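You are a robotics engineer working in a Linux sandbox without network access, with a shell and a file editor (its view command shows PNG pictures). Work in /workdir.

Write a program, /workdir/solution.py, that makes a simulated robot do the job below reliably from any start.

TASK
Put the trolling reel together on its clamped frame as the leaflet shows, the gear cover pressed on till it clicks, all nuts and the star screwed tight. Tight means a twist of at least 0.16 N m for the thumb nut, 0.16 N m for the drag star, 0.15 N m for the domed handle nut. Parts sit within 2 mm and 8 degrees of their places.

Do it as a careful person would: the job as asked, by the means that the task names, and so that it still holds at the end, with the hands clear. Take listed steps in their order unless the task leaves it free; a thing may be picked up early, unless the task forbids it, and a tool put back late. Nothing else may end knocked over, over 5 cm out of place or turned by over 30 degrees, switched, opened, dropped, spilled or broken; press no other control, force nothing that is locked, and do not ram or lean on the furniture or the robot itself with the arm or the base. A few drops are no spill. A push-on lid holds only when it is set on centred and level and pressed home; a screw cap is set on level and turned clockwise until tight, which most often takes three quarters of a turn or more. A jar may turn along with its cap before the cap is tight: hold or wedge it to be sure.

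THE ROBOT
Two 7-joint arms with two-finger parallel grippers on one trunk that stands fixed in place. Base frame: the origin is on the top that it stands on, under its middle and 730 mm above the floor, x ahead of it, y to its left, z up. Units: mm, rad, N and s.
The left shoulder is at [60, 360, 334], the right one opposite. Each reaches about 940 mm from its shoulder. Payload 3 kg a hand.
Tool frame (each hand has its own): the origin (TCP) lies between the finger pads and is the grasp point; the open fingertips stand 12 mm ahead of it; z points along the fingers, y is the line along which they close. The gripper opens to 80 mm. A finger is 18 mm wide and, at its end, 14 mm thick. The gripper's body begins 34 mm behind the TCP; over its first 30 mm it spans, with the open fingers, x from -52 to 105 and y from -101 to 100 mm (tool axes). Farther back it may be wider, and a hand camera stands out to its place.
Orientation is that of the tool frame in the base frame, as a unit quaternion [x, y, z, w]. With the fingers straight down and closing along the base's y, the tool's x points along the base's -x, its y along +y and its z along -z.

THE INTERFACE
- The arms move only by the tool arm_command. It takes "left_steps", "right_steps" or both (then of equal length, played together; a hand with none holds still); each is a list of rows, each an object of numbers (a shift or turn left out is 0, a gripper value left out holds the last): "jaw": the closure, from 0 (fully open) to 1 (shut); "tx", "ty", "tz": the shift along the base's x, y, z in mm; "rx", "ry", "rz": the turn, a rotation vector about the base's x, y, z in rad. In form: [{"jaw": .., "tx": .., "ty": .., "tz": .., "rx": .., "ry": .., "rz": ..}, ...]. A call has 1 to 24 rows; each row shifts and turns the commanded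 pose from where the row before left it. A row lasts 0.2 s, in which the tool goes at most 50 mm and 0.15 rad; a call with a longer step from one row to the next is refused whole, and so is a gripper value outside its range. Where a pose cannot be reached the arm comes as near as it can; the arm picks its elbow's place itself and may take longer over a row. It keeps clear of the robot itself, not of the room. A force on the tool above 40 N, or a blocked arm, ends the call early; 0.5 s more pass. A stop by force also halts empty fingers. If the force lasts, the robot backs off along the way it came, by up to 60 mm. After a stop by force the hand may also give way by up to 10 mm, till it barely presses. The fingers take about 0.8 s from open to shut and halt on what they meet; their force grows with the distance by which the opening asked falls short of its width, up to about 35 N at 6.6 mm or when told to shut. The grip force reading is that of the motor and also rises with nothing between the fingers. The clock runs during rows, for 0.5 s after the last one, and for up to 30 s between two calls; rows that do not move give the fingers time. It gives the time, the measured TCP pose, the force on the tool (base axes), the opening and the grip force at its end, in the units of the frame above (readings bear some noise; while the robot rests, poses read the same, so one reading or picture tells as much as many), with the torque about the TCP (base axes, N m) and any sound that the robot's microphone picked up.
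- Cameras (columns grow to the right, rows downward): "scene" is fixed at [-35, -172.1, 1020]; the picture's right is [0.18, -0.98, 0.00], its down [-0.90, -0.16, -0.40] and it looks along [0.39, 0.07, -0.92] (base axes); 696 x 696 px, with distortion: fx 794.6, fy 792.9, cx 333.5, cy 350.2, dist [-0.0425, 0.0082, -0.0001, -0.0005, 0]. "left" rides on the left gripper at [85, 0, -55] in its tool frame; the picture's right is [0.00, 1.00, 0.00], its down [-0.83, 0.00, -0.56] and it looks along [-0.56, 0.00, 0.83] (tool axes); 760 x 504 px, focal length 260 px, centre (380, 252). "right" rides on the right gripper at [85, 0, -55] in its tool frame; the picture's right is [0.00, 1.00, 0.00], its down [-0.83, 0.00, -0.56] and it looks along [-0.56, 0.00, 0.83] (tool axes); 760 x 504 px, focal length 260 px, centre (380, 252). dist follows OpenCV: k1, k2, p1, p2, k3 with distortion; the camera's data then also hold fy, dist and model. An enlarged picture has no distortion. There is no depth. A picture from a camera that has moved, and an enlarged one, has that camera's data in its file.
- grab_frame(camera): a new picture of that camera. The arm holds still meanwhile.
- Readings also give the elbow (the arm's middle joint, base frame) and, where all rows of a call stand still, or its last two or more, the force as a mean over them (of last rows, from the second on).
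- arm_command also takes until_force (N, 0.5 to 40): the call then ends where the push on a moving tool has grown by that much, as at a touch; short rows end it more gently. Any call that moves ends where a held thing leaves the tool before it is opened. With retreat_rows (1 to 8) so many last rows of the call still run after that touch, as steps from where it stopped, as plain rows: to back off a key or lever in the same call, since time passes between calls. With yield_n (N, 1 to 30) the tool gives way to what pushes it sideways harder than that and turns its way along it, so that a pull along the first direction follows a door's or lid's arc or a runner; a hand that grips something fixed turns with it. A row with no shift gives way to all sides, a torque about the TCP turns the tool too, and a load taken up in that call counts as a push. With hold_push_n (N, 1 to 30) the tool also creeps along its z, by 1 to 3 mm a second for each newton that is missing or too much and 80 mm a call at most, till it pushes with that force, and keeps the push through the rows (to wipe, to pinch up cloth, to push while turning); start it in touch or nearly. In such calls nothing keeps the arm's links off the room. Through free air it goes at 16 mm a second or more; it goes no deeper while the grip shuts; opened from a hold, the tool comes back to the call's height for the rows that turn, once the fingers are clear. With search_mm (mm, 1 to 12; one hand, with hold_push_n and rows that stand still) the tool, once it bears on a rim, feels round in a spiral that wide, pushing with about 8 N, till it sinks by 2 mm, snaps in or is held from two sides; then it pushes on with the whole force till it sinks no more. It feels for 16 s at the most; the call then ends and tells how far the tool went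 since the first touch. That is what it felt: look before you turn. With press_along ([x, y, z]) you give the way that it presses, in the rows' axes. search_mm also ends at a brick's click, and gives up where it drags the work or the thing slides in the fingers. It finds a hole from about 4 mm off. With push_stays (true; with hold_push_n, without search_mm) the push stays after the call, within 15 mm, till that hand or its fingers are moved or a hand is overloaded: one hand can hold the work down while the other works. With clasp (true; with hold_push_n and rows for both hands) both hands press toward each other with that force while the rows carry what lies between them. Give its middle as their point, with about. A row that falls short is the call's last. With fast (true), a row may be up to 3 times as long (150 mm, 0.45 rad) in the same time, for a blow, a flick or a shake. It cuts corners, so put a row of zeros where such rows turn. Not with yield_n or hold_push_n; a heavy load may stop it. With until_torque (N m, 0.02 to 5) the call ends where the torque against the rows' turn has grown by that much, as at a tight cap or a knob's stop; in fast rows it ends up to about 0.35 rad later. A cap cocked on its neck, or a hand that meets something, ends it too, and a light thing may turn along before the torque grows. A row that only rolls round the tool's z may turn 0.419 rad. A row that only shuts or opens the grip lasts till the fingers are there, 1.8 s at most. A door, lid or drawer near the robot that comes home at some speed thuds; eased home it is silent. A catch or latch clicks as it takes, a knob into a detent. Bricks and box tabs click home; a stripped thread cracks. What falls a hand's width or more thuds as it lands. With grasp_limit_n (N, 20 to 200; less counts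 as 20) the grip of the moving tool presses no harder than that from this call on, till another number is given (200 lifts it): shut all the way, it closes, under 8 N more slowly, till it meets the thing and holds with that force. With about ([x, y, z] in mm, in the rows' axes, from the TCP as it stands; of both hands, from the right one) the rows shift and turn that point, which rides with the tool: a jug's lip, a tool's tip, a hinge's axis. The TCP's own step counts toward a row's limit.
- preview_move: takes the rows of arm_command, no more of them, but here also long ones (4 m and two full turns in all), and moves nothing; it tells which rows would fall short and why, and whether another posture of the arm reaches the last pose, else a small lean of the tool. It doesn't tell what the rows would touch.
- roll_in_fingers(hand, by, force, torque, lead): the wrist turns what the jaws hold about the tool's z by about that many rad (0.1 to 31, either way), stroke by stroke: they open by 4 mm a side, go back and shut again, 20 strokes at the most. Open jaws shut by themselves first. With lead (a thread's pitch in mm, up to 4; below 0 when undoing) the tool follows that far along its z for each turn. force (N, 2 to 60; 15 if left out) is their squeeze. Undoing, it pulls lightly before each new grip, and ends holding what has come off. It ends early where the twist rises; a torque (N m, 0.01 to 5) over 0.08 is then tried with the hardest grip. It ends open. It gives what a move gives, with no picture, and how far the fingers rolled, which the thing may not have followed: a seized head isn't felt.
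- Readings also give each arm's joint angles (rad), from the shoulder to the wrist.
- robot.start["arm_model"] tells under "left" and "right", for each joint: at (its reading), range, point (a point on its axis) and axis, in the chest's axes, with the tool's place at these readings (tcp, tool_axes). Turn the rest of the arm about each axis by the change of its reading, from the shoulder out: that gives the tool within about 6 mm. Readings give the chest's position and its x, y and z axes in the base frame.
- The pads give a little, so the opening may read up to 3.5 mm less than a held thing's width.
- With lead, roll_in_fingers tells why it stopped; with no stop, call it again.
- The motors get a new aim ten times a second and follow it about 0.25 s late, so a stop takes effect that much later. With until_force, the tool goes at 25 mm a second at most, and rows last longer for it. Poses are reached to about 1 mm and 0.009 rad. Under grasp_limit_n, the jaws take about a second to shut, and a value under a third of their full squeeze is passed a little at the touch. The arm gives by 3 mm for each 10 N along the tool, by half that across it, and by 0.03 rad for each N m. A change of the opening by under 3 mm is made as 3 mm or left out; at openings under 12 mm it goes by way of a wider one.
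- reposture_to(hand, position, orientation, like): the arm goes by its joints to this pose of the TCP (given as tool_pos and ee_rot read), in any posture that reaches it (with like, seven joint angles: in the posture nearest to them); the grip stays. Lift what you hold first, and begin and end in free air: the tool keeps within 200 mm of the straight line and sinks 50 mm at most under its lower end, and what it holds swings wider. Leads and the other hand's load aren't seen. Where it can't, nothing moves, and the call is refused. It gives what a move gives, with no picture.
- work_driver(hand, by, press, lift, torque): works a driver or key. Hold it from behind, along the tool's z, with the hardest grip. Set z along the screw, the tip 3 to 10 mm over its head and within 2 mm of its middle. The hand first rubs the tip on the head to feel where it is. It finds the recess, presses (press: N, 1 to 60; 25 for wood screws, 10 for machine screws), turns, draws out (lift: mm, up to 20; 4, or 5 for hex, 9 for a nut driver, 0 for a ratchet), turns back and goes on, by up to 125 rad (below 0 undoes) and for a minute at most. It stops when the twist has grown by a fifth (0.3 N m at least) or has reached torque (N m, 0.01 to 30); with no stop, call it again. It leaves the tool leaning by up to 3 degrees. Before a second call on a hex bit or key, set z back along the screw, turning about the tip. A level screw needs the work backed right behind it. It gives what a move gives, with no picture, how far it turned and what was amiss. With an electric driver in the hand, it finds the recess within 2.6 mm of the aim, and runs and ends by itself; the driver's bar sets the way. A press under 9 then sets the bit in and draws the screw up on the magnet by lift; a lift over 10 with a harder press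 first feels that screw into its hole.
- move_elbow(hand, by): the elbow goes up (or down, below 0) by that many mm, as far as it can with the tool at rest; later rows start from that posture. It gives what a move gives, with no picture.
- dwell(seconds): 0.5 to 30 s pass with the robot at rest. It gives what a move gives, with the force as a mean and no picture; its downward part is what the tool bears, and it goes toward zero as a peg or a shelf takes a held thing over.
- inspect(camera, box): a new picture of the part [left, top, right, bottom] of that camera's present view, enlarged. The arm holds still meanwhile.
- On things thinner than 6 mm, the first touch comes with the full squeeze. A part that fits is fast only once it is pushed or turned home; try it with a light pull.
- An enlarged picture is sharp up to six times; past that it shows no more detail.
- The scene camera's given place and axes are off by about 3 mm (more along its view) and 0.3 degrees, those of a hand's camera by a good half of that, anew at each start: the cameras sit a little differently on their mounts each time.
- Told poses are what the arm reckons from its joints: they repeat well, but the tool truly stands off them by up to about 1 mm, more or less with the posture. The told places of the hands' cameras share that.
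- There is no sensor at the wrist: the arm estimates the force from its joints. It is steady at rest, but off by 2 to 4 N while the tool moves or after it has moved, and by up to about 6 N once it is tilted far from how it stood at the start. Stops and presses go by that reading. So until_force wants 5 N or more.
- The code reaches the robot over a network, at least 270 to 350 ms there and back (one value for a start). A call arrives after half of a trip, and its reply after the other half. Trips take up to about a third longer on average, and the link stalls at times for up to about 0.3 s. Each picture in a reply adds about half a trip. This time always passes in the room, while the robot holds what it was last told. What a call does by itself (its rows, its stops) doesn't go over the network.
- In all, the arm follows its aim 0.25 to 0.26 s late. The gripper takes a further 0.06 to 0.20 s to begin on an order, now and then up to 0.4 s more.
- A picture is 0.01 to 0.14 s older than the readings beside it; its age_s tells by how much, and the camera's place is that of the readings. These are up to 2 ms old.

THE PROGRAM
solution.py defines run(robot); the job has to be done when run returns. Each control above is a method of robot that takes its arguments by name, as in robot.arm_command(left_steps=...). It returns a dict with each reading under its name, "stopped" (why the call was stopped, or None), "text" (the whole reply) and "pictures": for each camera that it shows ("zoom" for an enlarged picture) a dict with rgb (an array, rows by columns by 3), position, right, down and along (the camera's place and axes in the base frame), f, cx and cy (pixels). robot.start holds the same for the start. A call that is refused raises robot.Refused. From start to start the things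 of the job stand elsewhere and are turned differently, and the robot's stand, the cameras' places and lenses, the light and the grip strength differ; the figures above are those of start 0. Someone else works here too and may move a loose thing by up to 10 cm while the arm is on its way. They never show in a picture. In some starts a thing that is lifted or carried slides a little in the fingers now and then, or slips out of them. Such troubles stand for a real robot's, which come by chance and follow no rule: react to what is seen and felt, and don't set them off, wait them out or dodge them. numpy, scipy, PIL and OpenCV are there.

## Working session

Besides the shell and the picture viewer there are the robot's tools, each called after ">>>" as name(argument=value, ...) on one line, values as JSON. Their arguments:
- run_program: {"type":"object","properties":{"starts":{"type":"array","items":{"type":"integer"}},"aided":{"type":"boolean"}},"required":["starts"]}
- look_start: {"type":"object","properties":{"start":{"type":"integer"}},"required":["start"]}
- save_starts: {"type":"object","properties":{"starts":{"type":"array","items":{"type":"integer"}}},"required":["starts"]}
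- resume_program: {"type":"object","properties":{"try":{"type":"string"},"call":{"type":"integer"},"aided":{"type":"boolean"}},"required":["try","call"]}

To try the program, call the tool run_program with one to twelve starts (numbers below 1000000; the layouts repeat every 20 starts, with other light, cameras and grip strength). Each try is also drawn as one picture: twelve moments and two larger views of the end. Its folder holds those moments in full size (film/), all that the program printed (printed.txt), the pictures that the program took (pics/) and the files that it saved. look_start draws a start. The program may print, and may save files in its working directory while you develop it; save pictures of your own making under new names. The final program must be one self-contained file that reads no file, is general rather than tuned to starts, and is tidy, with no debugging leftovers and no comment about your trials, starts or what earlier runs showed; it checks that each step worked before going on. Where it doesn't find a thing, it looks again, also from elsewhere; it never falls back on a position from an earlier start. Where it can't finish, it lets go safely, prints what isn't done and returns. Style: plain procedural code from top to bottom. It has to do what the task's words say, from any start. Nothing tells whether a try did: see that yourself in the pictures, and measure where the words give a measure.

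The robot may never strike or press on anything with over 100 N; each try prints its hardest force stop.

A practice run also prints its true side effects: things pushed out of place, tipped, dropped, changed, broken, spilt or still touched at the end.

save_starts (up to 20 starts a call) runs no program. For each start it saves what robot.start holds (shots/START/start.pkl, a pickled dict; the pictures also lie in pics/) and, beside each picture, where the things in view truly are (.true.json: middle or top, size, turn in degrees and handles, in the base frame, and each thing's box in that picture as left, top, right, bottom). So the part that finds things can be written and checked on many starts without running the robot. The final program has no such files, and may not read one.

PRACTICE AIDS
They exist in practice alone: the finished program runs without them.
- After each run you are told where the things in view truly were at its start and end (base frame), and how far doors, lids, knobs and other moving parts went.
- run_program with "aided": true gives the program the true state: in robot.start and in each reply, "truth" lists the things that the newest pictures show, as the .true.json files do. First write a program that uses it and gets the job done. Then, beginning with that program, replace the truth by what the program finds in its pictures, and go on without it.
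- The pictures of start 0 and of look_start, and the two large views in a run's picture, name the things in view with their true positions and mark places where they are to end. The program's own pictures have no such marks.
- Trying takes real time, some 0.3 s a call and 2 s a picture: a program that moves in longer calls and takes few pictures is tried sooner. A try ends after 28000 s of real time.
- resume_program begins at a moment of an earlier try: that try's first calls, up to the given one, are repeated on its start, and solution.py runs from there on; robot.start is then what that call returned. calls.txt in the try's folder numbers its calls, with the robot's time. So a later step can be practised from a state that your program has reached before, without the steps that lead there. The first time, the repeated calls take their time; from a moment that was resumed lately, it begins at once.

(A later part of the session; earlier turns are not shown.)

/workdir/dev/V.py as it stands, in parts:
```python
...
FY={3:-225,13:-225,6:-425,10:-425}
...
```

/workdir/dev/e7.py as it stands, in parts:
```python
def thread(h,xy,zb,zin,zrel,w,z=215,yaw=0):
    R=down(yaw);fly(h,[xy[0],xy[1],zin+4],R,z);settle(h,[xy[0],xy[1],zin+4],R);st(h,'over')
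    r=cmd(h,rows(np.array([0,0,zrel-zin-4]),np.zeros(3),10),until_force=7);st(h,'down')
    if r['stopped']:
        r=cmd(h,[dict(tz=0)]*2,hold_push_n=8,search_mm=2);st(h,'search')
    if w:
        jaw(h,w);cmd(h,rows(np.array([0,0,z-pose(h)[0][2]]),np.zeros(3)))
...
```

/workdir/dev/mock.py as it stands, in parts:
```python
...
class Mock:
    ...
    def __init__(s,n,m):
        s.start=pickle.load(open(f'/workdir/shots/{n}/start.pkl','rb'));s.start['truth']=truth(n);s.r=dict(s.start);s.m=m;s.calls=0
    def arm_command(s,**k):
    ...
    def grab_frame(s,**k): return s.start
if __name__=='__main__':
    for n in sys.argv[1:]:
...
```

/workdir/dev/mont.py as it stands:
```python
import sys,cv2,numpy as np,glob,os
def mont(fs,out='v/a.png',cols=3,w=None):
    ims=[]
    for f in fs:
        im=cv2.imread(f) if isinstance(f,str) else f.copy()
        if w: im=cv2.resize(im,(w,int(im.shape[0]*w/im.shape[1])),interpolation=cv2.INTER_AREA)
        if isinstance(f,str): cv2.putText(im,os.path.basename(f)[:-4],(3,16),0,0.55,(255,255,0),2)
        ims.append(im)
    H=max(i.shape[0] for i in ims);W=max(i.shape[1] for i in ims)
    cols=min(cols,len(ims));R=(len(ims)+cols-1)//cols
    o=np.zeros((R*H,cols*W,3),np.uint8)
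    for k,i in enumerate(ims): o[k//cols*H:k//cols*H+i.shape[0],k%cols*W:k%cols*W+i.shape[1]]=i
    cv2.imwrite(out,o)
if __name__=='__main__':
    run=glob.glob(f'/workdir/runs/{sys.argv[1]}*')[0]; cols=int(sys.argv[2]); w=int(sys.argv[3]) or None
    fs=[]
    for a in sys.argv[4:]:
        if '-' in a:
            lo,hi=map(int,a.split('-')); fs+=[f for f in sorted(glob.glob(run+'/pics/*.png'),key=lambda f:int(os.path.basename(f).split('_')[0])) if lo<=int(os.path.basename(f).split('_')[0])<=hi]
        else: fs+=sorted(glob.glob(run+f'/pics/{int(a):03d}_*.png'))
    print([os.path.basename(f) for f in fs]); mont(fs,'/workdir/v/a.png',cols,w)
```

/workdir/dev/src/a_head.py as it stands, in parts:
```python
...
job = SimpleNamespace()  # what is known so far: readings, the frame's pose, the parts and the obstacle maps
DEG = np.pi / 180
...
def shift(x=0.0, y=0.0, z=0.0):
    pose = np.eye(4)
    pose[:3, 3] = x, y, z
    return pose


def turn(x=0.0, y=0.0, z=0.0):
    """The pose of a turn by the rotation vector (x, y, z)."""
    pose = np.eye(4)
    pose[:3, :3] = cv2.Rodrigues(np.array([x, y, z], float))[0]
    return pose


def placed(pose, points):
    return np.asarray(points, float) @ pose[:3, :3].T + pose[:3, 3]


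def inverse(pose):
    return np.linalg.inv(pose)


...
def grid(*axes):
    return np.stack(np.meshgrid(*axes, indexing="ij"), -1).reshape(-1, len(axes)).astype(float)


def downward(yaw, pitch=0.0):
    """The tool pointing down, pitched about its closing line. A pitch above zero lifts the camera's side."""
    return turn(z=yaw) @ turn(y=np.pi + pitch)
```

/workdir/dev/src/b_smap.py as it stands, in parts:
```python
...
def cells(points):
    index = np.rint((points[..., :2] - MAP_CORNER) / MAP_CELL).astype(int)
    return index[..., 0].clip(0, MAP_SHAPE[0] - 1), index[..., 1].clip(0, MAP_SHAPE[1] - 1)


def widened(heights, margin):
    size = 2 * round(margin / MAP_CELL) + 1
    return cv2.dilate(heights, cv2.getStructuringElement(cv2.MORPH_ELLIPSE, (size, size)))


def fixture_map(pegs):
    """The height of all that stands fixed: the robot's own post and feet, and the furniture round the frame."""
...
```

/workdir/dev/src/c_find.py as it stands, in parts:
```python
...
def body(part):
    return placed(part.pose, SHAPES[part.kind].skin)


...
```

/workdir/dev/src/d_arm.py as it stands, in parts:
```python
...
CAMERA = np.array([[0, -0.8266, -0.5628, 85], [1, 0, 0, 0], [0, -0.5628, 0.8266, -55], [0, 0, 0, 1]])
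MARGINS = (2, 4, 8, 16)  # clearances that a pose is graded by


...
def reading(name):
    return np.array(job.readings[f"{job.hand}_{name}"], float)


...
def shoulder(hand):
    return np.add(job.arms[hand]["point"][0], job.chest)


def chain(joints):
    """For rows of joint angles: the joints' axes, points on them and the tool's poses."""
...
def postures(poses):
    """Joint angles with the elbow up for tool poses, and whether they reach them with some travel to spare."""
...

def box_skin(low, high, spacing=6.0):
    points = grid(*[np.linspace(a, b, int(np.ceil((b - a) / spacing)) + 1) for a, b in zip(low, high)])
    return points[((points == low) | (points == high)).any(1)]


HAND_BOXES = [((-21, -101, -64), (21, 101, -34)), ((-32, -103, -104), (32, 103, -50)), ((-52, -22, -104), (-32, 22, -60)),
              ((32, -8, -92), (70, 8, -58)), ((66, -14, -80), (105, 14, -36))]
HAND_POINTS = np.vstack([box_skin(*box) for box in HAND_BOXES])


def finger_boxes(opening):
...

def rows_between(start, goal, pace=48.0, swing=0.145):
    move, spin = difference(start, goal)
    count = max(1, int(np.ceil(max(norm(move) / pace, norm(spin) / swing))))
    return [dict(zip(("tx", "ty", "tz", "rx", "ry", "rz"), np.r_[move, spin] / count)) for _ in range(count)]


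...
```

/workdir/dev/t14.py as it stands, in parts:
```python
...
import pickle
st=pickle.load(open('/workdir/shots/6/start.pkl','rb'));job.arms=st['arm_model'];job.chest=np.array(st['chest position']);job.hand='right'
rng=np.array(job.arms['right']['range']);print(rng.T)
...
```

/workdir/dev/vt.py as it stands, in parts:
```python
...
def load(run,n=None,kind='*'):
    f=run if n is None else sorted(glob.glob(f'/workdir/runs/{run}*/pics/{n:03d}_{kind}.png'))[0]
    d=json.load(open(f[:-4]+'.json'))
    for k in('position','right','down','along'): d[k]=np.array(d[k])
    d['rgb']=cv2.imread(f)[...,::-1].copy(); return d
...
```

```bash
cd /workdir/dev; python3 - <<'E'
s=open('src/d_arm.py').read()
a=s.index('def box_skin(');b=s.index('def rows_between(')
s=s[:a]+'''def box_skin(low, high, spacing):
    points = grid(*[np.linspace(a, b, int(np.ceil((b - a) / spacing)) + 1) for a, b in zip(low, high)])
    return points[((points == low) | (points == high)).any(1)]


def finger_boxes(opening, spared=0.0):
    """The boxes of both fingers, without a layer of their inner sides."""
    boxes = np.array(FINGER_BOXES, float)
    boxes[..., 1] = boxes[..., 1].clip(spared) + opening / 2
    return np.sort(np.vstack([boxes, boxes * [1, -1, 1]]), 1)


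HAND_POINTS = np.vstack([box_skin(*box, 6) for box in HAND_BOXES])


def update_maps(without=None):
    """Draws the obstacle maps anew from the fixtures and the parts, each widened by its margin."""
    heights = job.fixed.copy()
    for part in job.parts + job.reel:
        if part is not without:
            points = body(part)
            np.maximum.at(heights, cells(points), points[:, 2])
    job.maps = {margin: widened(heights, margin) for margin in MARGINS}
    foot_x, foot_y = cells(shoulder(job.hand))
    heights[:foot_x + 45, foot_y - 55:foot_y + 55] = 0  # the arm keeps its links off its own foot by itself
    job.link_map = cv2.dilate(job.maps[16] * (heights > 0), np.ones((41, 41)))


def headroom(heights, poses, points):
    """How far the lowest of the points stays above the height map, for each pose."""
    gaps = []
    for some in np.array_split(poses, 1 + len(poses) // 64):
        world = points @ some[:, :3, :3].transpose(0, 2, 1) + some[:, None, :3, 3]
        gaps.append((world[..., 2] - heights[cells(world)]).min(1))
    return np.concatenate(gaps)


def clearance(poses, joints, opening, load=None):
    """The widest of MARGINS by which hand, arm and load pass all obstacles in each pose, or 0."""
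    points = chain(joints)[1]
    links = np.stack([poses[:, :3, 3] - reach * poses[:, :3, 2] for reach in (140, 210)]
                     + [points[:, 3] + share * (points[:, 4] - points[:, 3]) for share in (0.25, 0.5, 0.75, 1)], 1)
    free = (links[..., 2] - job.link_map[cells(links)] > 60).all(1)
    grade = np.zeros(len(poses))
    for margin in MARGINS:
        fingers = np.vstack([box_skin(*box, 4) for box in finger_boxes(opening, min(margin + 1.5, 13))])
        for shape, above in ((fingers, -0.6 if margin < 16 else 8), (HAND_POINTS, min(margin, 8)), (load, min(margin, 8))):
            if shape is not None and free.any():
                free[free] = headroom(job.maps[margin], poses[free], shape) > above
        grade[free] = margin
    return grade


def graded(poses, opening, load=None):
    """The postures for an array of poses of any shape, and their clearances, which are 0 out of reach."""
    flat = np.reshape(poses, (-1, 4, 4))
    joints, reached = postures(flat)
    grade = np.zeros(len(flat))
    if reached.any():
        grade[reached] = clearance(flat[reached], joints[reached], opening, load)
    return joints.reshape(*np.shape(poses)[:-2], 7), grade.reshape(np.shape(poses)[:-2])


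'''+s[b:]
s=s.replace('''MARGINS = (2, 4, 8, 16)  # clearances that a pose is graded by
''','''HAND_BOXES = [((-21, -101, -64), (21, 101, -34)), ((-32, -103, -104), (32, 103, -50)), ((-52, -22, -104), (-32, 22, -60)),
              ((32, -8, -92), (70, 8, -58)), ((66, -14, -80), (105, 14, -36))]
FINGER_BOXES = [((-9, 0, -8), (9, 14, 12)), ((-10.5, 5, -20), (10.5, 20, -8)), ((-10.5, 5, -34), (10.5, 27, -20))]
MARGINS = (2, 4, 8, 16)  # clearances that a pose is graded by
''')
open('src/d_arm.py','w').write(s)
E
cat > src/e_plan.py <<'E'


# ---------------------------------------------------------------------------------------------------- planning

YAWS = np.arange(0, 360, 15)
ENDS, SIDES = (90, 270), (0, 180)  # turns of the tool that close it along a part's x, or along its y
# Ways to hold each part: turns of the tool, the place between the pads, the fingertips' height over the part's bottom.
GRIPS = {"foot": [(ENDS + SIDES, (0, 0), 40)], "pillar": [(YAWS, (0, 0), 39)], "spool": [(YAWS, (0, 0), 68)],
         "head plate": [(YAWS, SHAFT, 35)], "thumb nut": [(YAWS, (0, 0), 2.5)], "main gear": [(YAWS, (0, 0), 1.5)],
         "pinion": [(YAWS, (0, 0), 2.5)], "black washer": [(YAWS, (0, 0), -2)], "steel washer": [(YAWS, (0, 0), -2)],
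         "sleeve": [(YAWS, (0, 0), 3)], "cover": [(SIDES, (0, 0), 12)], "star": [(YAWS[::4], (0, 0), 1.5)],
         "handle": [(ENDS, (0, 0), 0.5), (SIDES, (0, 48), 10), (SIDES, (0, -48), 10)], "domed nut": [(YAWS, (0, 0), 2.5)]}
PITCHES = (0, 10, -10, 20, -20, 30, -30, 45, -45, 58)
ROUND = ("pillar", "spool", "thumb nut", "main gear", "pinion", "black washer", "steel washer", "sleeve", "star", "domed nut")


def grip_pose(place, tips, yaw, pitch):
    """The tool's pose on a part, with the fingers' lowest corner at the height of the tips."""
    depth = 12 - 7 * np.cos(pitch) ** 4  # where the part's axis crosses the middle of the pads
    return (shift(*place, tips + (12 - depth) * np.cos(pitch) + 9 * abs(np.sin(pitch))) @ downward(yaw, pitch)
            @ shift(z=-depth))


def pinched(kind, grip):
    """The part's width between the pads, or 0 if they miss it or if the hand would touch it elsewhere."""
    points = placed(inverse(grip), SHAPES[kind].skin)
    between = points[(np.abs(points[:, 0]) < 9) & (points[:, 2] > -8) & (points[:, 2] < 11.5), 1]
    if len(between) < 8 or abs(between.max() + between.min()) > 3:
        return 0
    boxes = np.vstack([finger_boxes(np.ptp(between) + 2), np.add(HAND_BOXES, [[-3], [3]])])
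    touched = ((points[:, None] > boxes[:, 0]) & (points[:, None] < boxes[:, 1])).all(2).any()
    return 0 if touched else np.ptp(between)


def picks(part):
    """The ways in which the hand can take the part: its grip, poses on and over it, width, opening and cost."""
    ways, top = [], body(part)[:, 2].max()
    tips = np.vstack([box_skin(*box, 6) for box in finger_boxes(0)[::3]])
    for number, (yaws, place, height) in enumerate(GRIPS[part.kind]):
        for yaw, pitch in product(yaws, PITCHES):
            pose = part.pose @ grip_pose(place, height, yaw * DEG, pitch * DEG)
            if pose[2, 2] > -0.45 or abs(pose[2, 1]) > 0.3:
                continue
            width = pinched(part.kind, inverse(part.pose) @ pose)
            spread = tips + np.sign(tips.mean(0)[1] + tips[:, 1:2] - 0) * [0, width / 2 + 3, 0]
            pose = shift(z=max(0.0, 0.5 - headroom(job.ground, pose[None], spread)[0])) @ pose
            grip = inverse(part.pose) @ pose
            if width and abs(pinched(part.kind, grip) - width) < 3:
                over = shift(z=max(28, top + 14 - placed(pose, tips)[:, 2].min())) @ pose
                ways.append(SimpleNamespace(grip=grip, pose=pose, over=over, width=width, yaw=yaw, pitch=pitch, spare=number > 0))
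    fit_ways = []
    for width in {round(way.width / 3) for way in ways}:
        alike = [way for way in ways if round(way.width / 3) == width]
        for play in (14, 7):
            opening = min(3 * width + play, 80)
            joints, grade = graded([[way.pose, (way.pose + way.over) / 2, way.over] for way in alike], opening)
            travel_time = np.abs(joints[:, 2] - reading("joint angles")).max(1)
            for way, margin, time, ends in zip(alike, grade.min(1), travel_time, joints[:, ::2, 6]):
                if margin and np.ptp(ends) < 1:
                    cost = abs(way.pitch) / 8 + 10 / min(margin, 8) + time / 2 + (14 - play) / 5
                    fit_ways.append(SimpleNamespace(**vars(way), opening=opening, cost=cost))
    return sorted(fit_ways, key=lambda way: way.cost)


def seats(step):
    """The poses that the step's part may end in: a round part may be turned any way."""
    turns = YAWS if step.kind in ROUND else (0, 180) if step.kind == "handle" else (0,)
    return [step.seat @ turn(z=yaw * DEG) for yaw in turns]


def puts(step, grip, width):
    """The ways to put a part on in this grip: the tool's pose at the seat, how far short of it to let go, the cost."""
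    poses = [seat @ grip for seat in seats(step)]
    shorts = np.unique(np.linspace(0, step.drop, 4))
    rises = [*shorts, (step.drop + step.depth) / 2, step.depth + 8]
    joints, grade = graded([[shift(z=rise) @ pose for rise in rises] for pose in poses], width + 7)
    ways = []
    for pose, angles, margins in zip(poses, joints, grade):
        for number, short in enumerate(shorts):
            if margins[number:].min() and np.ptp(angles[number:, 6]) < 1:
                cost = 10 / min(margins[number:].min(), 8) + short / 5 + np.abs(angles[-1] - reading("joint angles")).max() / 2
                ways.append(SimpleNamespace(pose=pose, short=short, cost=cost))
    return sorted(ways, key=lambda way: way.cost)


def leaflet_steps():
    """The leaflet's steps. Each has its part's seat, the depth by which the part goes on to it, how far the part may be
    left to slide down by itself and, for a threaded part, its thread's pitch and the height that it is screwed down by."""
    steps = [("foot", RODS[0], 30, 75, 0), *[("pillar", rod, 30, 75, 10) for rod in RODS[1:]], ("spool", (0, 0), 21, 9, 0),
             ("head plate", (0, 0), 86, 27, 0), *[("thumb nut", rod, 99, 6, 0, 0.8, 5) for rod in RODS],
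             ("main gear", SHAFT, 96, 60, 24), ("pinion", (0, 0), 94, 19, 14), ("black washer", SHAFT, 106, 50, 16),
             ("steel washer", SHAFT, 109, 47, 14), ("sleeve", SHAFT, 112, 44, 8), ("cover", SHAFT, 94, 62, 0),
             ("star", SHAFT, 134, 22, 0, 1.0, 6), ("handle", SHAFT, 140, 16, 0), ("domed nut", SHAFT, 150, 6, 0, 1.0, 5)]
    return [SimpleNamespace(kind=kind, seat=job.frame @ shift(*place, height), depth=depth, drop=drop, thread=thread)
            for kind, place, height, depth, drop, *thread in steps]


def arcs(step, pose):
    """The clear strokes for screwing the part, which stands in this pose: pitch, first yaw and sweep; the best first."""
    _, place, tips = GRIPS[step.kind][0]
    opening = pinched(step.kind, grip_pose(place, tips, 0, 0)) + (17 if step.kind == "star" else 7)
    yaws, strokes = np.arange(0, 360, 5), []
    for pitch in PITCHES[:7]:
        poses = [[shift(*pose[:2, 3], height) @ grip_pose(place, tips, yaw * DEG, pitch * DEG)
                  for height in (pose[2, 3], step.seat[2, 3] - step.thread[1] + SCREW_RISE.get(step.kind, 0))] for yaw in yaws]
        joints, grade = graded(poses, opening)
        clear = (grade.min(1) >= 4) & (np.abs(joints[:, 0, 6] - np.roll(joints[:, 0, 6], 1)) < 1)
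        for first in range(len(yaws)):
            sweep = 5 * (np.argmin(np.r_[clear[first - np.arange(min(61, len(yaws)))], False]) - 1)
            if sweep >= 25:
                strokes.append((pitch * DEG, yaws[first] * DEG, sweep * DEG))
    return sorted(strokes, key=lambda stroke: -stroke[2] / (1 + abs(stroke[0]) * 2))


SCREW_RISE = {"thumb nut": 4}
E
cat > t15.py <<'E'
from V import *
import pickle
def setup(n,hand='right'):
    st=pickle.load(open(f'/workdir/shots/{n}/start.pkl','rb'));job.arms=st['arm_model'];job.chest=np.array(st['chest position']);job.hand=hand;job.readings=st
    job.frame=shift(340,FY.get(n,-25),0);job.ground,job.fixed=fixture_map([]),fixture_map(PEGS)
    job.parts=[];job.reel=[SimpleNamespace(kind='frame',pose=job.frame)]
if __name__=='__main__':
  for n,hand in ((0,'right'),(3,'right'),(6,'right'),(3,'left'),(6,'left')):
    setup(n,hand);print('layout',n,hand)
    for step in leaflet_steps():
        t=time.time();update_maps();yaws,place,tips=GRIPS[step.kind][0];out=[]
        for pitch in PITCHES[:7]:
            w=[]
            for yaw in (yaws[:1] if step.kind in ROUND else yaws):
                g=grip_pose(place,tips,yaw*DEG,pitch*DEG);wd=pinched(step.kind,g)
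                if wd: w+=puts(step,g,wd)
            if w: b=min(w,key=lambda w:w.cost);out.append(f'{pitch}:{len({id(x.pose) for x in w})}/{b.short:.0f}/{b.cost:.1f}')
            if len(out)>=3: break
        a=''
        if step.thread: a=[tuple(np.round(np.array(x)/DEG).astype(int).tolist()) for x in arcs(step,step.seat)[:1]]
        print('  ',step.kind,' '.join(out),a)
        job.reel.append(SimpleNamespace(kind=step.kind,pose=shift(z=-step.thread[1] if step.thread else 0)@step.seat))
E
python3 t15.py
```

```text
layout 0 right
   foot 0:3/0/1.7 10:3/0/1.7 -10:3/0/1.7 
   pillar 0:22/0/1.8 10:22/0/1.8 -10:20/0/1.7 
   pillar 0:21/0/1.7 10:19/0/1.7 -10:17/0/1.7 
   spool 0:21/0/1.8 10:20/0/1.8 -10:18/0/1.8 
   head plate 0:21/0/1.7 10:22/0/1.7 -10:21/0/1.7 
   thumb nut 0:16/0/1.7 10:18/0/1.7 -10:13/0/1.7 [(0, 65, 120)]
   thumb nut 0:14/0/1.8 10:14/0/1.8 -10:12/0/2.1 [(0, 170, 110)]
   thumb nut 0:13/0/1.7 10:13/0/1.7 -10:13/0/1.7 [(0, 125, 110)]
   main gear 0:21/24/6.5 10:22/16/6.2 -10:21/16/6.1 
   pinion 0:6/5/3.9 10:7/9/3.8 -10:6/9/3.6 
   black washer 0:21/16/4.9 10:22/16/4.9 -10:21/16/4.9 
   steel washer 0:21/14/4.5 10:22/14/4.5 -10:21/14/4.5 
   sleeve 0:21/5/2.8 10:22/3/2.3 -10:21/3/2.2 
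   cover 30:2/0/5.5 -30:1/0/6.3 
   star 0:21/0/1.7 10:22/0/1.7 -10:21/0/1.7 [(0, 235, 300)]
   handle 0:2/0/1.7 10:2/0/1.7 -10:2/0/1.7 
   domed nut 0:21/0/1.7 10:22/0/1.7 -10:21/0/1.7 [(0, 235, 300)]
layout 3 right
   foot 20:1/0/1.5 -20:1/0/2.6 30:2/0/2.8 
   pillar 0:21/0/1.5 10:16/0/1.5 -10:12/0/2.1 
   pillar 10:5/0/1.5 -10:5/0/2.6 20:11/0/1.5 
   spool 10:8/0/1.6 -10:7/0/2.4 20:12/0/1.6 
   head plate 0:22/0/1.5 10:14/0/1.5 -10:10/0/2.1 
   thumb nut 20:4/0/1.5 -20:2/0/2.8 30:2/0/5.3 []
   thumb nut 0:13/0/1.7 10:12/0/1.6 -10:8/0/2.1 [(0, 170, 110)]
   thumb nut 10:2/0/2.8 -10:2/0/4.2 20:2/0/1.6 [(30, 330, 50)]
   main gear 0:22/24/6.3 10:14/16/5.9 -10:10/16/6.5 
   pinion  
   black washer 0:22/16/4.7 10:14/16/4.7 -10:10/16/5.3 
   steel washer 0:22/14/4.3 10:14/14/4.3 -10:10/14/4.9 
   sleeve 0:22/5/2.6 10:14/3/2.0 -10:10/3/2.6 
   cover 30:1/0/5.3 -30:1/0/6.4 
   star 0:22/0/1.5 10:14/0/1.5 -10:10/0/2.1 [(0, 210, 300)]
   handle 0:4/0/1.8 10:2/0/1.7 20:2/0/1.6 
   domed nut 0:22/0/1.5 10:14/0/1.5 -10:10/0/2.1 [(0, 210, 300)]
layout 6 right
   foot 30:1/0/3.2 -30:1/0/3.4 
   pillar 20:9/0/2.0 -20:7/0/1.9 30:11/0/2.0 
   pillar 10:8/0/1.8 -10:6/0/1.8 20:12/0/1.9 
   spool 20:9/0/1.9 -20:8/0/1.8 30:11/0/1.9 
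   head plate 10:10/0/1.9 -10:7/0/1.9 20:12/0/1.9 
   thumb nut 30:2/0/5.7 -30:2/0/5.7 []
   thumb nut 20:2/0/2.0 30:4/0/2.1 -30:2/0/2.2 [(30, 85, 55)]
   thumb nut 10:4/0/2.3 -10:3/0/1.8 20:5/0/2.1 [(30, 330, 95)]
   main gear 10:10/16/6.4 -10:7/16/6.3 20:12/16/6.4 
   pinion  
   black washer 10:10/16/5.1 -10:7/16/5.1 20:12/16/5.1 
   steel washer 10:10/14/4.7 -10:7/14/4.7 20:12/5/4.1 
   sleeve 10:10/3/2.5 -10:7/3/2.4 20:12/3/2.5 
   cover 30:1/0/5.7 -30:1/0/5.9 
   star 10:10/0/1.9 -10:7/0/1.9 20:12/0/1.9 [(20, 80, 180)]
   handle 20:2/0/2.5 -20:2/0/1.8 30:2/0/2.4 
   domed nut 10:10/0/1.9 -10:7/0/1.9 20:12/0/2.0 [(10, 60, 145)]
layout 3 left
   foot 0:4/0/1.5 10:3/0/1.5 -10:4/0/1.6 
   pillar 0:21/0/1.5 10:22/0/1.5 -10:21/0/1.5 
   pillar 0:21/0/1.6 10:21/0/1.6 -10:21/0/1.5 
   spool 0:21/0/1.5 10:22/0/1.5 -10:21/0/1.5 
   head plate 0:21/0/1.5 10:22/0/1.5 -10:21/0/1.5 
   thumb nut 0:16/0/1.5 10:19/0/1.5 -10:14/0/1.5 [(0, 45, 110)]
   thumb nut 0:13/0/1.5 10:14/0/1.6 -10:15/0/1.6 [(0, 350, 110)]
   thumb nut 0:13/0/1.7 10:13/0/1.6 -10:13/0/1.7 [(0, 305, 110)]
   main gear 0:21/24/6.3 10:22/16/6.0 -10:21/16/5.9 
   pinion 0:6/5/3.7 10:7/9/4.1 -10:6/9/3.4 
   black washer 0:21/16/4.7 10:22/16/4.7 -10:21/16/4.7 
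   steel washer 0:21/14/4.3 10:22/14/4.3 -10:21/14/4.3 
   sleeve 0:21/5/2.6 10:22/3/2.0 -10:21/3/2.0 
   cover 30:2/0/5.3 -30:2/0/5.5 
   star 0:21/0/1.5 10:22/0/1.5 -10:21/0/1.5 [(0, 35, 300)]
   handle 0:2/0/1.8 10:2/0/1.8 -10:4/0/1.9 
   domed nut 0:21/0/1.5 10:22/0/1.5 -10:21/0/1.5 [(0, 35, 300)]
layout 6 left
   foot 10:1/0/3.3 -10:1/0/1.8 20:1/0/2.4 
   pillar 0:22/0/1.6 10:11/0/1.7 -10:14/0/1.5 
   pillar 30:2/3/3.7 -30:1/0/2.9 
   spool 10:4/0/2.9 -10:4/0/1.7 20:5/0/2.6 
   head plate 20:4/0/2.8 -20:7/0/1.6 30:6/0/1.8 
   thumb nut 10:6/0/1.9 -10:7/0/1.6 20:7/0/2.4 [(10, 170, 60)]
   thumb nut 0:14/0/1.6 10:7/0/2.6 -10:10/0/1.5 [(0, 350, 110)]
   thumb nut  []
   main gear 20:4/16/7.2 -20:7/16/6.0 30:6/16/5.0 
   pinion 10:1/14/7.0 -10:1/14/5.8 20:3/9/4.5 
   black washer 20:4/16/6.0 -20:7/16/4.8 30:6/11/4.0 
   steel washer 20:4/5/4.9 -20:7/5/3.8 30:6/9/3.7 
   sleeve 20:4/3/3.3 -20:7/3/2.1 30:6/0/1.8 
   cover  
   star 20:4/0/2.8 -20:7/0/1.6 30:6/0/1.8 [(-20, 340, 100)]
   handle -20:2/0/1.9 -30:2/0/1.9 
   domed nut 20:4/0/2.8 -20:7/0/1.6 30:6/0/1.8 [(-20, 320, 80)]
```

```bash
cd /workdir && ls && ls dev dev/src && wc dev/src/* && cat dev/src/a_head.py dev/src/b_shapes.py
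```

```text
dev
pics
runs
shots
solution.py
start0
v
dev:
V.py
e1.py
e2.py
e3.py
e4.py
e5.py
e6.py
e7.py
e8.py
lib0.py
lib1.py
lint.py
mock.py
mont.py
src
survey1.py
survey2.py
t1.py
t10.py
t11.py
t12.py
t13.py
t14.py
t15.py
t2.py
t3.py
t4.py
t5.py
t6.py
t7.py
t8.py
t9.py
vt.py

dev/src:
a_head.py
b_shapes.py
b_smap.py
c_find.py
c_fit.py
d_arm.py
e_plan.py
   69   285  2061 dev/src/a_head.py
  126   954  7645 dev/src/b_shapes.py
   46   374  2580 dev/src/b_smap.py
  214  1640 12459 dev/src/c_find.py
  103   669  5369 dev/src/c_fit.py
  203  1229  9626 dev/src/d_arm.py
  115  1037  7291 dev/src/e_plan.py
  876  6188 47031 total
"""Puts the trolling reel together on its clamped frame, in the order of the leaflet.

Every part is found by laying the edges of its model over pictures from the hand's camera. A part that lies
badly is first stood upright on a free spot. Each part is looked at again before it is gripped, while it is held
and after it is put on. Lengths are in mm, angles in rad, poses are 4 x 4 matrices in the base frame.
"""
from itertools import product
from types import SimpleNamespace

import cv2
import numpy as np
from scipy.spatial.transform import Rotation

job = SimpleNamespace()  # what is known so far: readings, the frame's pose, the parts and the obstacle maps
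DEG = np.pi / 180


class Setback(Exception):
    """A step did not work out."""


# ---------------------------------------------------------------------------------------------------- poses

def shift(x=0.0, y=0.0, z=0.0):
    pose = np.eye(4)
    pose[:3, 3] = x, y, z
    return pose


def turn(x=0.0, y=0.0, z=0.0):
    """The pose of a turn by the rotation vector (x, y, z)."""
    pose = np.eye(4)
    pose[:3, :3] = cv2.Rodrigues(np.array([x, y, z], float))[0]
    return pose


def placed(pose, points):
    return np.asarray(points, float) @ pose[:3, :3].T + pose[:3, 3]


def inverse(pose):
    return np.linalg.inv(pose)


def difference(start, goal):
    """The shift and the rotation vector that lead from one pose to another."""
    return goal[:3, 3] - start[:3, 3], Rotation.from_matrix(goal[:3, :3] @ start[:3, :3].T).as_rotvec()


def norm(vectors):
    return np.linalg.norm(vectors, axis=-1)


def unit(vectors):
    return vectors / np.maximum(norm(vectors), 1e-9)[..., None]


def wrapped(angle, period=2 * np.pi):
    return (angle + period / 2) % period - period / 2


def grid(*axes):
    return np.stack(np.meshgrid(*axes, indexing="ij"), -1).reshape(-1, len(axes)).astype(float)


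def downward(yaw, pitch=0.0):
    """The tool pointing down, pitched about its closing line. A pitch above zero lifts the camera's side."""
    return turn(z=yaw) @ turn(y=np.pi + pitch)



# ---------------------------------------------------------------------------------------------------- shapes

def circle(radius, x=0.0, y=0.0):
    angles = np.linspace(0, 2 * np.pi, 4 * int(np.clip(radius, 5, 20)), endpoint=False)
    return np.c_[x + radius * np.cos(angles), y + radius * np.sin(angles)]


def oblong(left, right, front, back):
    return np.array([[left, front], [right, front], [right, back], [left, back]], float)


def repeated(corners, count):
    """An outline made of the same corners all the way round."""
    return np.vstack([np.dot(corners, turn(z=-2 * np.pi * step / count)[:2, :2]) for step in range(count)])


def hull(*outlines):
    return cv2.convexHull(np.vstack(outlines).astype(np.float32))[:, 0].astype(float)


def prism(low, high, *outlines, pose=np.eye(4)):
    """A block between two heights, with its edges and points on its skin. Outlines after the first are holes."""
    box = np.array([[*outlines[0].min(0), low], [*outlines[0].max(0), high]])
    mask = np.zeros((4 * np.ptp(box, axis=0)[:2] + 2).astype(int), np.uint8)
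    cv2.fillPoly(mask, [np.rint(4 * (outline - box[0, :2]))[:, ::-1].astype(np.int32) for outline in outlines], 1)
    up, edges = np.array([0, 0, 1.0]), []  # a piece of edge is its middle, its run and the normals of its two faces
    spacing = np.clip(np.ptp(box, axis=0).max() / 16, 1.5, 4)
    for number, outline in enumerate(outlines):
        corners = np.c_[outline, np.zeros(len(outline))]
        sides = np.roll(corners, -1, 0) - corners
        normals = unit(np.cross(sides, up)) * (-1 if number else 1)
        for corner, side, normal, previous in zip(corners, sides, normals, np.roll(normals, 1, 0)):
            for start, run, other in ((low, side, -up), (high, side, up), (low, (high - low) * up, previous)):
                count = max(1, round(norm(run) / spacing))
                edges += [[corner + start * up + (piece + 0.5) * run / count, run / count, normal, other] for piece in range(count)]
    edges = np.array(edges) @ pose[:3, :3].T
    edges[:, 0] += pose[:3, 3]
    faces = grid(*[np.arange(1, size, 8) for size in mask.shape]).astype(int)
    faces = faces[mask[tuple(faces.T)] > 0] / 4 + box[0, :2]
    skin = [edges[:, 0]] + [placed(pose, np.c_[faces, np.full(len(faces), z)]) for z in (low, high)]
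    return SimpleNamespace(edges=edges, skin=np.vstack(skin), box=box, into=inverse(pose),
                           mask=cv2.erode(mask, np.ones((3, 3)), borderValue=0))


def thinned(points, spacing):
    return points[np.unique(np.rint(points / spacing), axis=0, return_index=True)[1]]


def solid(*prisms):
    skin = thinned(np.vstack([block.skin for block in prisms]), 1.5)
    middle = (skin.min(0) + skin.max(0)) / 2
    return SimpleNamespace(prisms=prisms, edges=np.vstack([block.edges for block in prisms]), skin=skin,
                           middle=middle, radius=norm(skin - middle).max())


def hidden(shape, points, eye):
    """Which of the points the shape hides from the eye, all in the shape's own frame."""
    covered = np.zeros(len(points), bool)
    for block in shape.prisms:
        starts = placed(block.into, points)
        rays = placed(block.into, eye) - starts + 1e-6
        reach = (block.box[:, None] + [[[0.2]], [[-0.2]]] - starts) / rays
        enter, leave = reach.min(0).max(1).clip(0), reach.max(0).min(1).clip(None, 1)
        hit = enter < leave
        if hit.any():
            inside = starts[hit, :2] + rays[hit, :2] * np.linspace(enter[hit], leave[hit], 9)[..., None]
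            index = np.rint(4 * (inside - block.box[0, :2])).astype(int)
            covered[hit] |= block.mask[index[..., 0], index[..., 1]].any(0)
    return covered


def seen_edges(shape, eye):
    """The shape's creases and outlines that show from the eye."""
    points, _, first, second = shape.edges.transpose(1, 0, 2)
    facing = [((eye - points) * normal).sum(1) > 0 for normal in (first, second)]
    edges = shape.edges[np.where((first * second).sum(1) < 0.85, facing[0] | facing[1], facing[0] ^ facing[1])]
    return edges[~hidden(shape, edges[:, 0], eye)]


# Each part has its origin under its hole and is turned as in the finished reel.
RODS = [(-51.0, 0.0), (8.86, 50.23), (8.86, -50.23)]
SHAFT = (30.0, 0.0)
BLADE = np.array([(15, 19), (34, 24), (34, 32), (15, 37), (-15, 37), (-34, 32), (-34, 24), (-15, 19)], float)
SIDEWAYS = turn(z=np.pi / 2) @ turn(x=np.pi / 2)
SHAPES = {
    "frame": solid(prism(29.9, 30, circle(55.8), circle(5.3)),
                   *[prism(30, 104.6, circle(2.5, *rod)) for rod in RODS],
                   *[prism(30, 37, circle(2, -51, y)) for y in (-11, 11)]),
    "foot": solid(prism(0, 56, oblong(-5.8, 5.8, -17, 17), circle(2.9), circle(2.4, 0, 11), circle(2.4, 0, -11)),
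                  prism(20, 36, oblong(-13.3, -5.8, -12, 12)), prism(-16.3, -13.3, BLADE, pose=SIDEWAYS)),
    "pillar": solid(prism(0, 56, circle(6), circle(2.9))),
    "spool": solid(prism(0, 10, circle(5)), prism(10.5, 12, circle(43)), prism(12, 59, circle(38.5)),
                   prism(59, 61, circle(43)), prism(61, 63, circle(9)), prism(63, 91, circle(5))),
    "head plate": solid(prism(3, 5, circle(60)), prism(0, 8, circle(55.8), circle(5.3), *[circle(2.9, *rod) for rod in RODS]),
                        prism(8, 9.5, circle(9, *SHAFT)),
                        prism(9.5, 54, circle(5, *SHAFT)), prism(54, 70, circle(3.1, *SHAFT))),
    "thumb nut": solid(prism(0, 4.2, circle(7)), prism(4.2, 14, circle(10.7), circle(2.9))),
    "main gear": solid(prism(0, 10, circle(22), circle(5.3))),
    "pinion": solid(prism(0, 14, circle(8.2), circle(5.3))),
    "black washer": solid(prism(0.4, 2.2, circle(18), circle(5.5))),
    "steel washer": solid(prism(0, 2.5, circle(16), circle(5.5))),
    "sleeve": solid(prism(0, 16, circle(8), circle(5.3))),
    "cover": solid(prism(0, 24, hull(circle(27.3), circle(14, -30)), circle(8.5))),
    "star": solid(prism(0, 10, repeated([(10.8, -6), (25.5, -3), (28, 0), (25.5, 3)], 6), circle(5.3))),
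    "handle": solid(prism(0, 5, hull(circle(8, 0, 48), circle(8, 0, -48)), oblong(-3.4, 3.4, -3.4, 3.4)),
                    *[prism(9, 26.5, circle(8.7, 0, y)) for y in (-48, 48)]),
    "domed nut": solid(prism(0, 13.5, circle(10.7))),
}
COUNTS = {"pillar": 2, "thumb nut": 3}
TEETH = {  # the number of teeth and the toothed face
    "main gear": (42, solid(prism(9.9, 10, repeated([(21, -0.9), (22.7, -0.45), (22.7, 0.45), (21, 0.9)], 42), circle(5.3)))),
    "pinion": (14, solid(prism(13.9, 14, repeated([(7.2, -0.95), (9, -0.5), (9, 0.5), (7.2, 0.95)], 14), circle(5.3)))),
}
# The turn about its own axis after which a part looks the same again, and the turns that lay it on its side.
PERIODS = {"foot": 360, "head plate": 360, "cover": 360, "star": 60, "handle": 180}
LYING = {"foot": (90, -90), "handle": (90,), "pillar": (90,), "thumb nut": (90,), "pinion": (90,), "sleeve": (90,),
         "domed nut": (90,)}
# How each part looks: from and to which warmth (red against blue), and from and to which brightness.
BRASS, BLACK, PALE = (0.5, 1, 0, 256), (-1, 0.35, 0, 70), (-1, 0.35, 75, 256)
TINTS = {"thumb nut": BRASS, "main gear": BRASS, "star": BRASS, "head plate": BRASS, "cover": BLACK, "black washer": BLACK,
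         "steel washer": PALE, "sleeve": PALE, "domed nut": (-1, 0.4, 0, 256), "pinion": (-1, 0.35, 0, 256),
         "handle": (-1, 0.45, 0, 110), "foot": (-1, 0.5, 0, 190), "pillar": (-1, 0.6, 0, 256), "spool": (-1, 1, 0, 256)}
DARK_SPOTS = {"foot": [(0, y, 55) for y in (-11, 0, 11)], "pillar": [(0, 0, 55)], "thumb nut": [(0, 0, 13)],
              "pinion": [(0, 0, 12)], "handle": [(0, -48, 18), (0, 48, 18)]}
```

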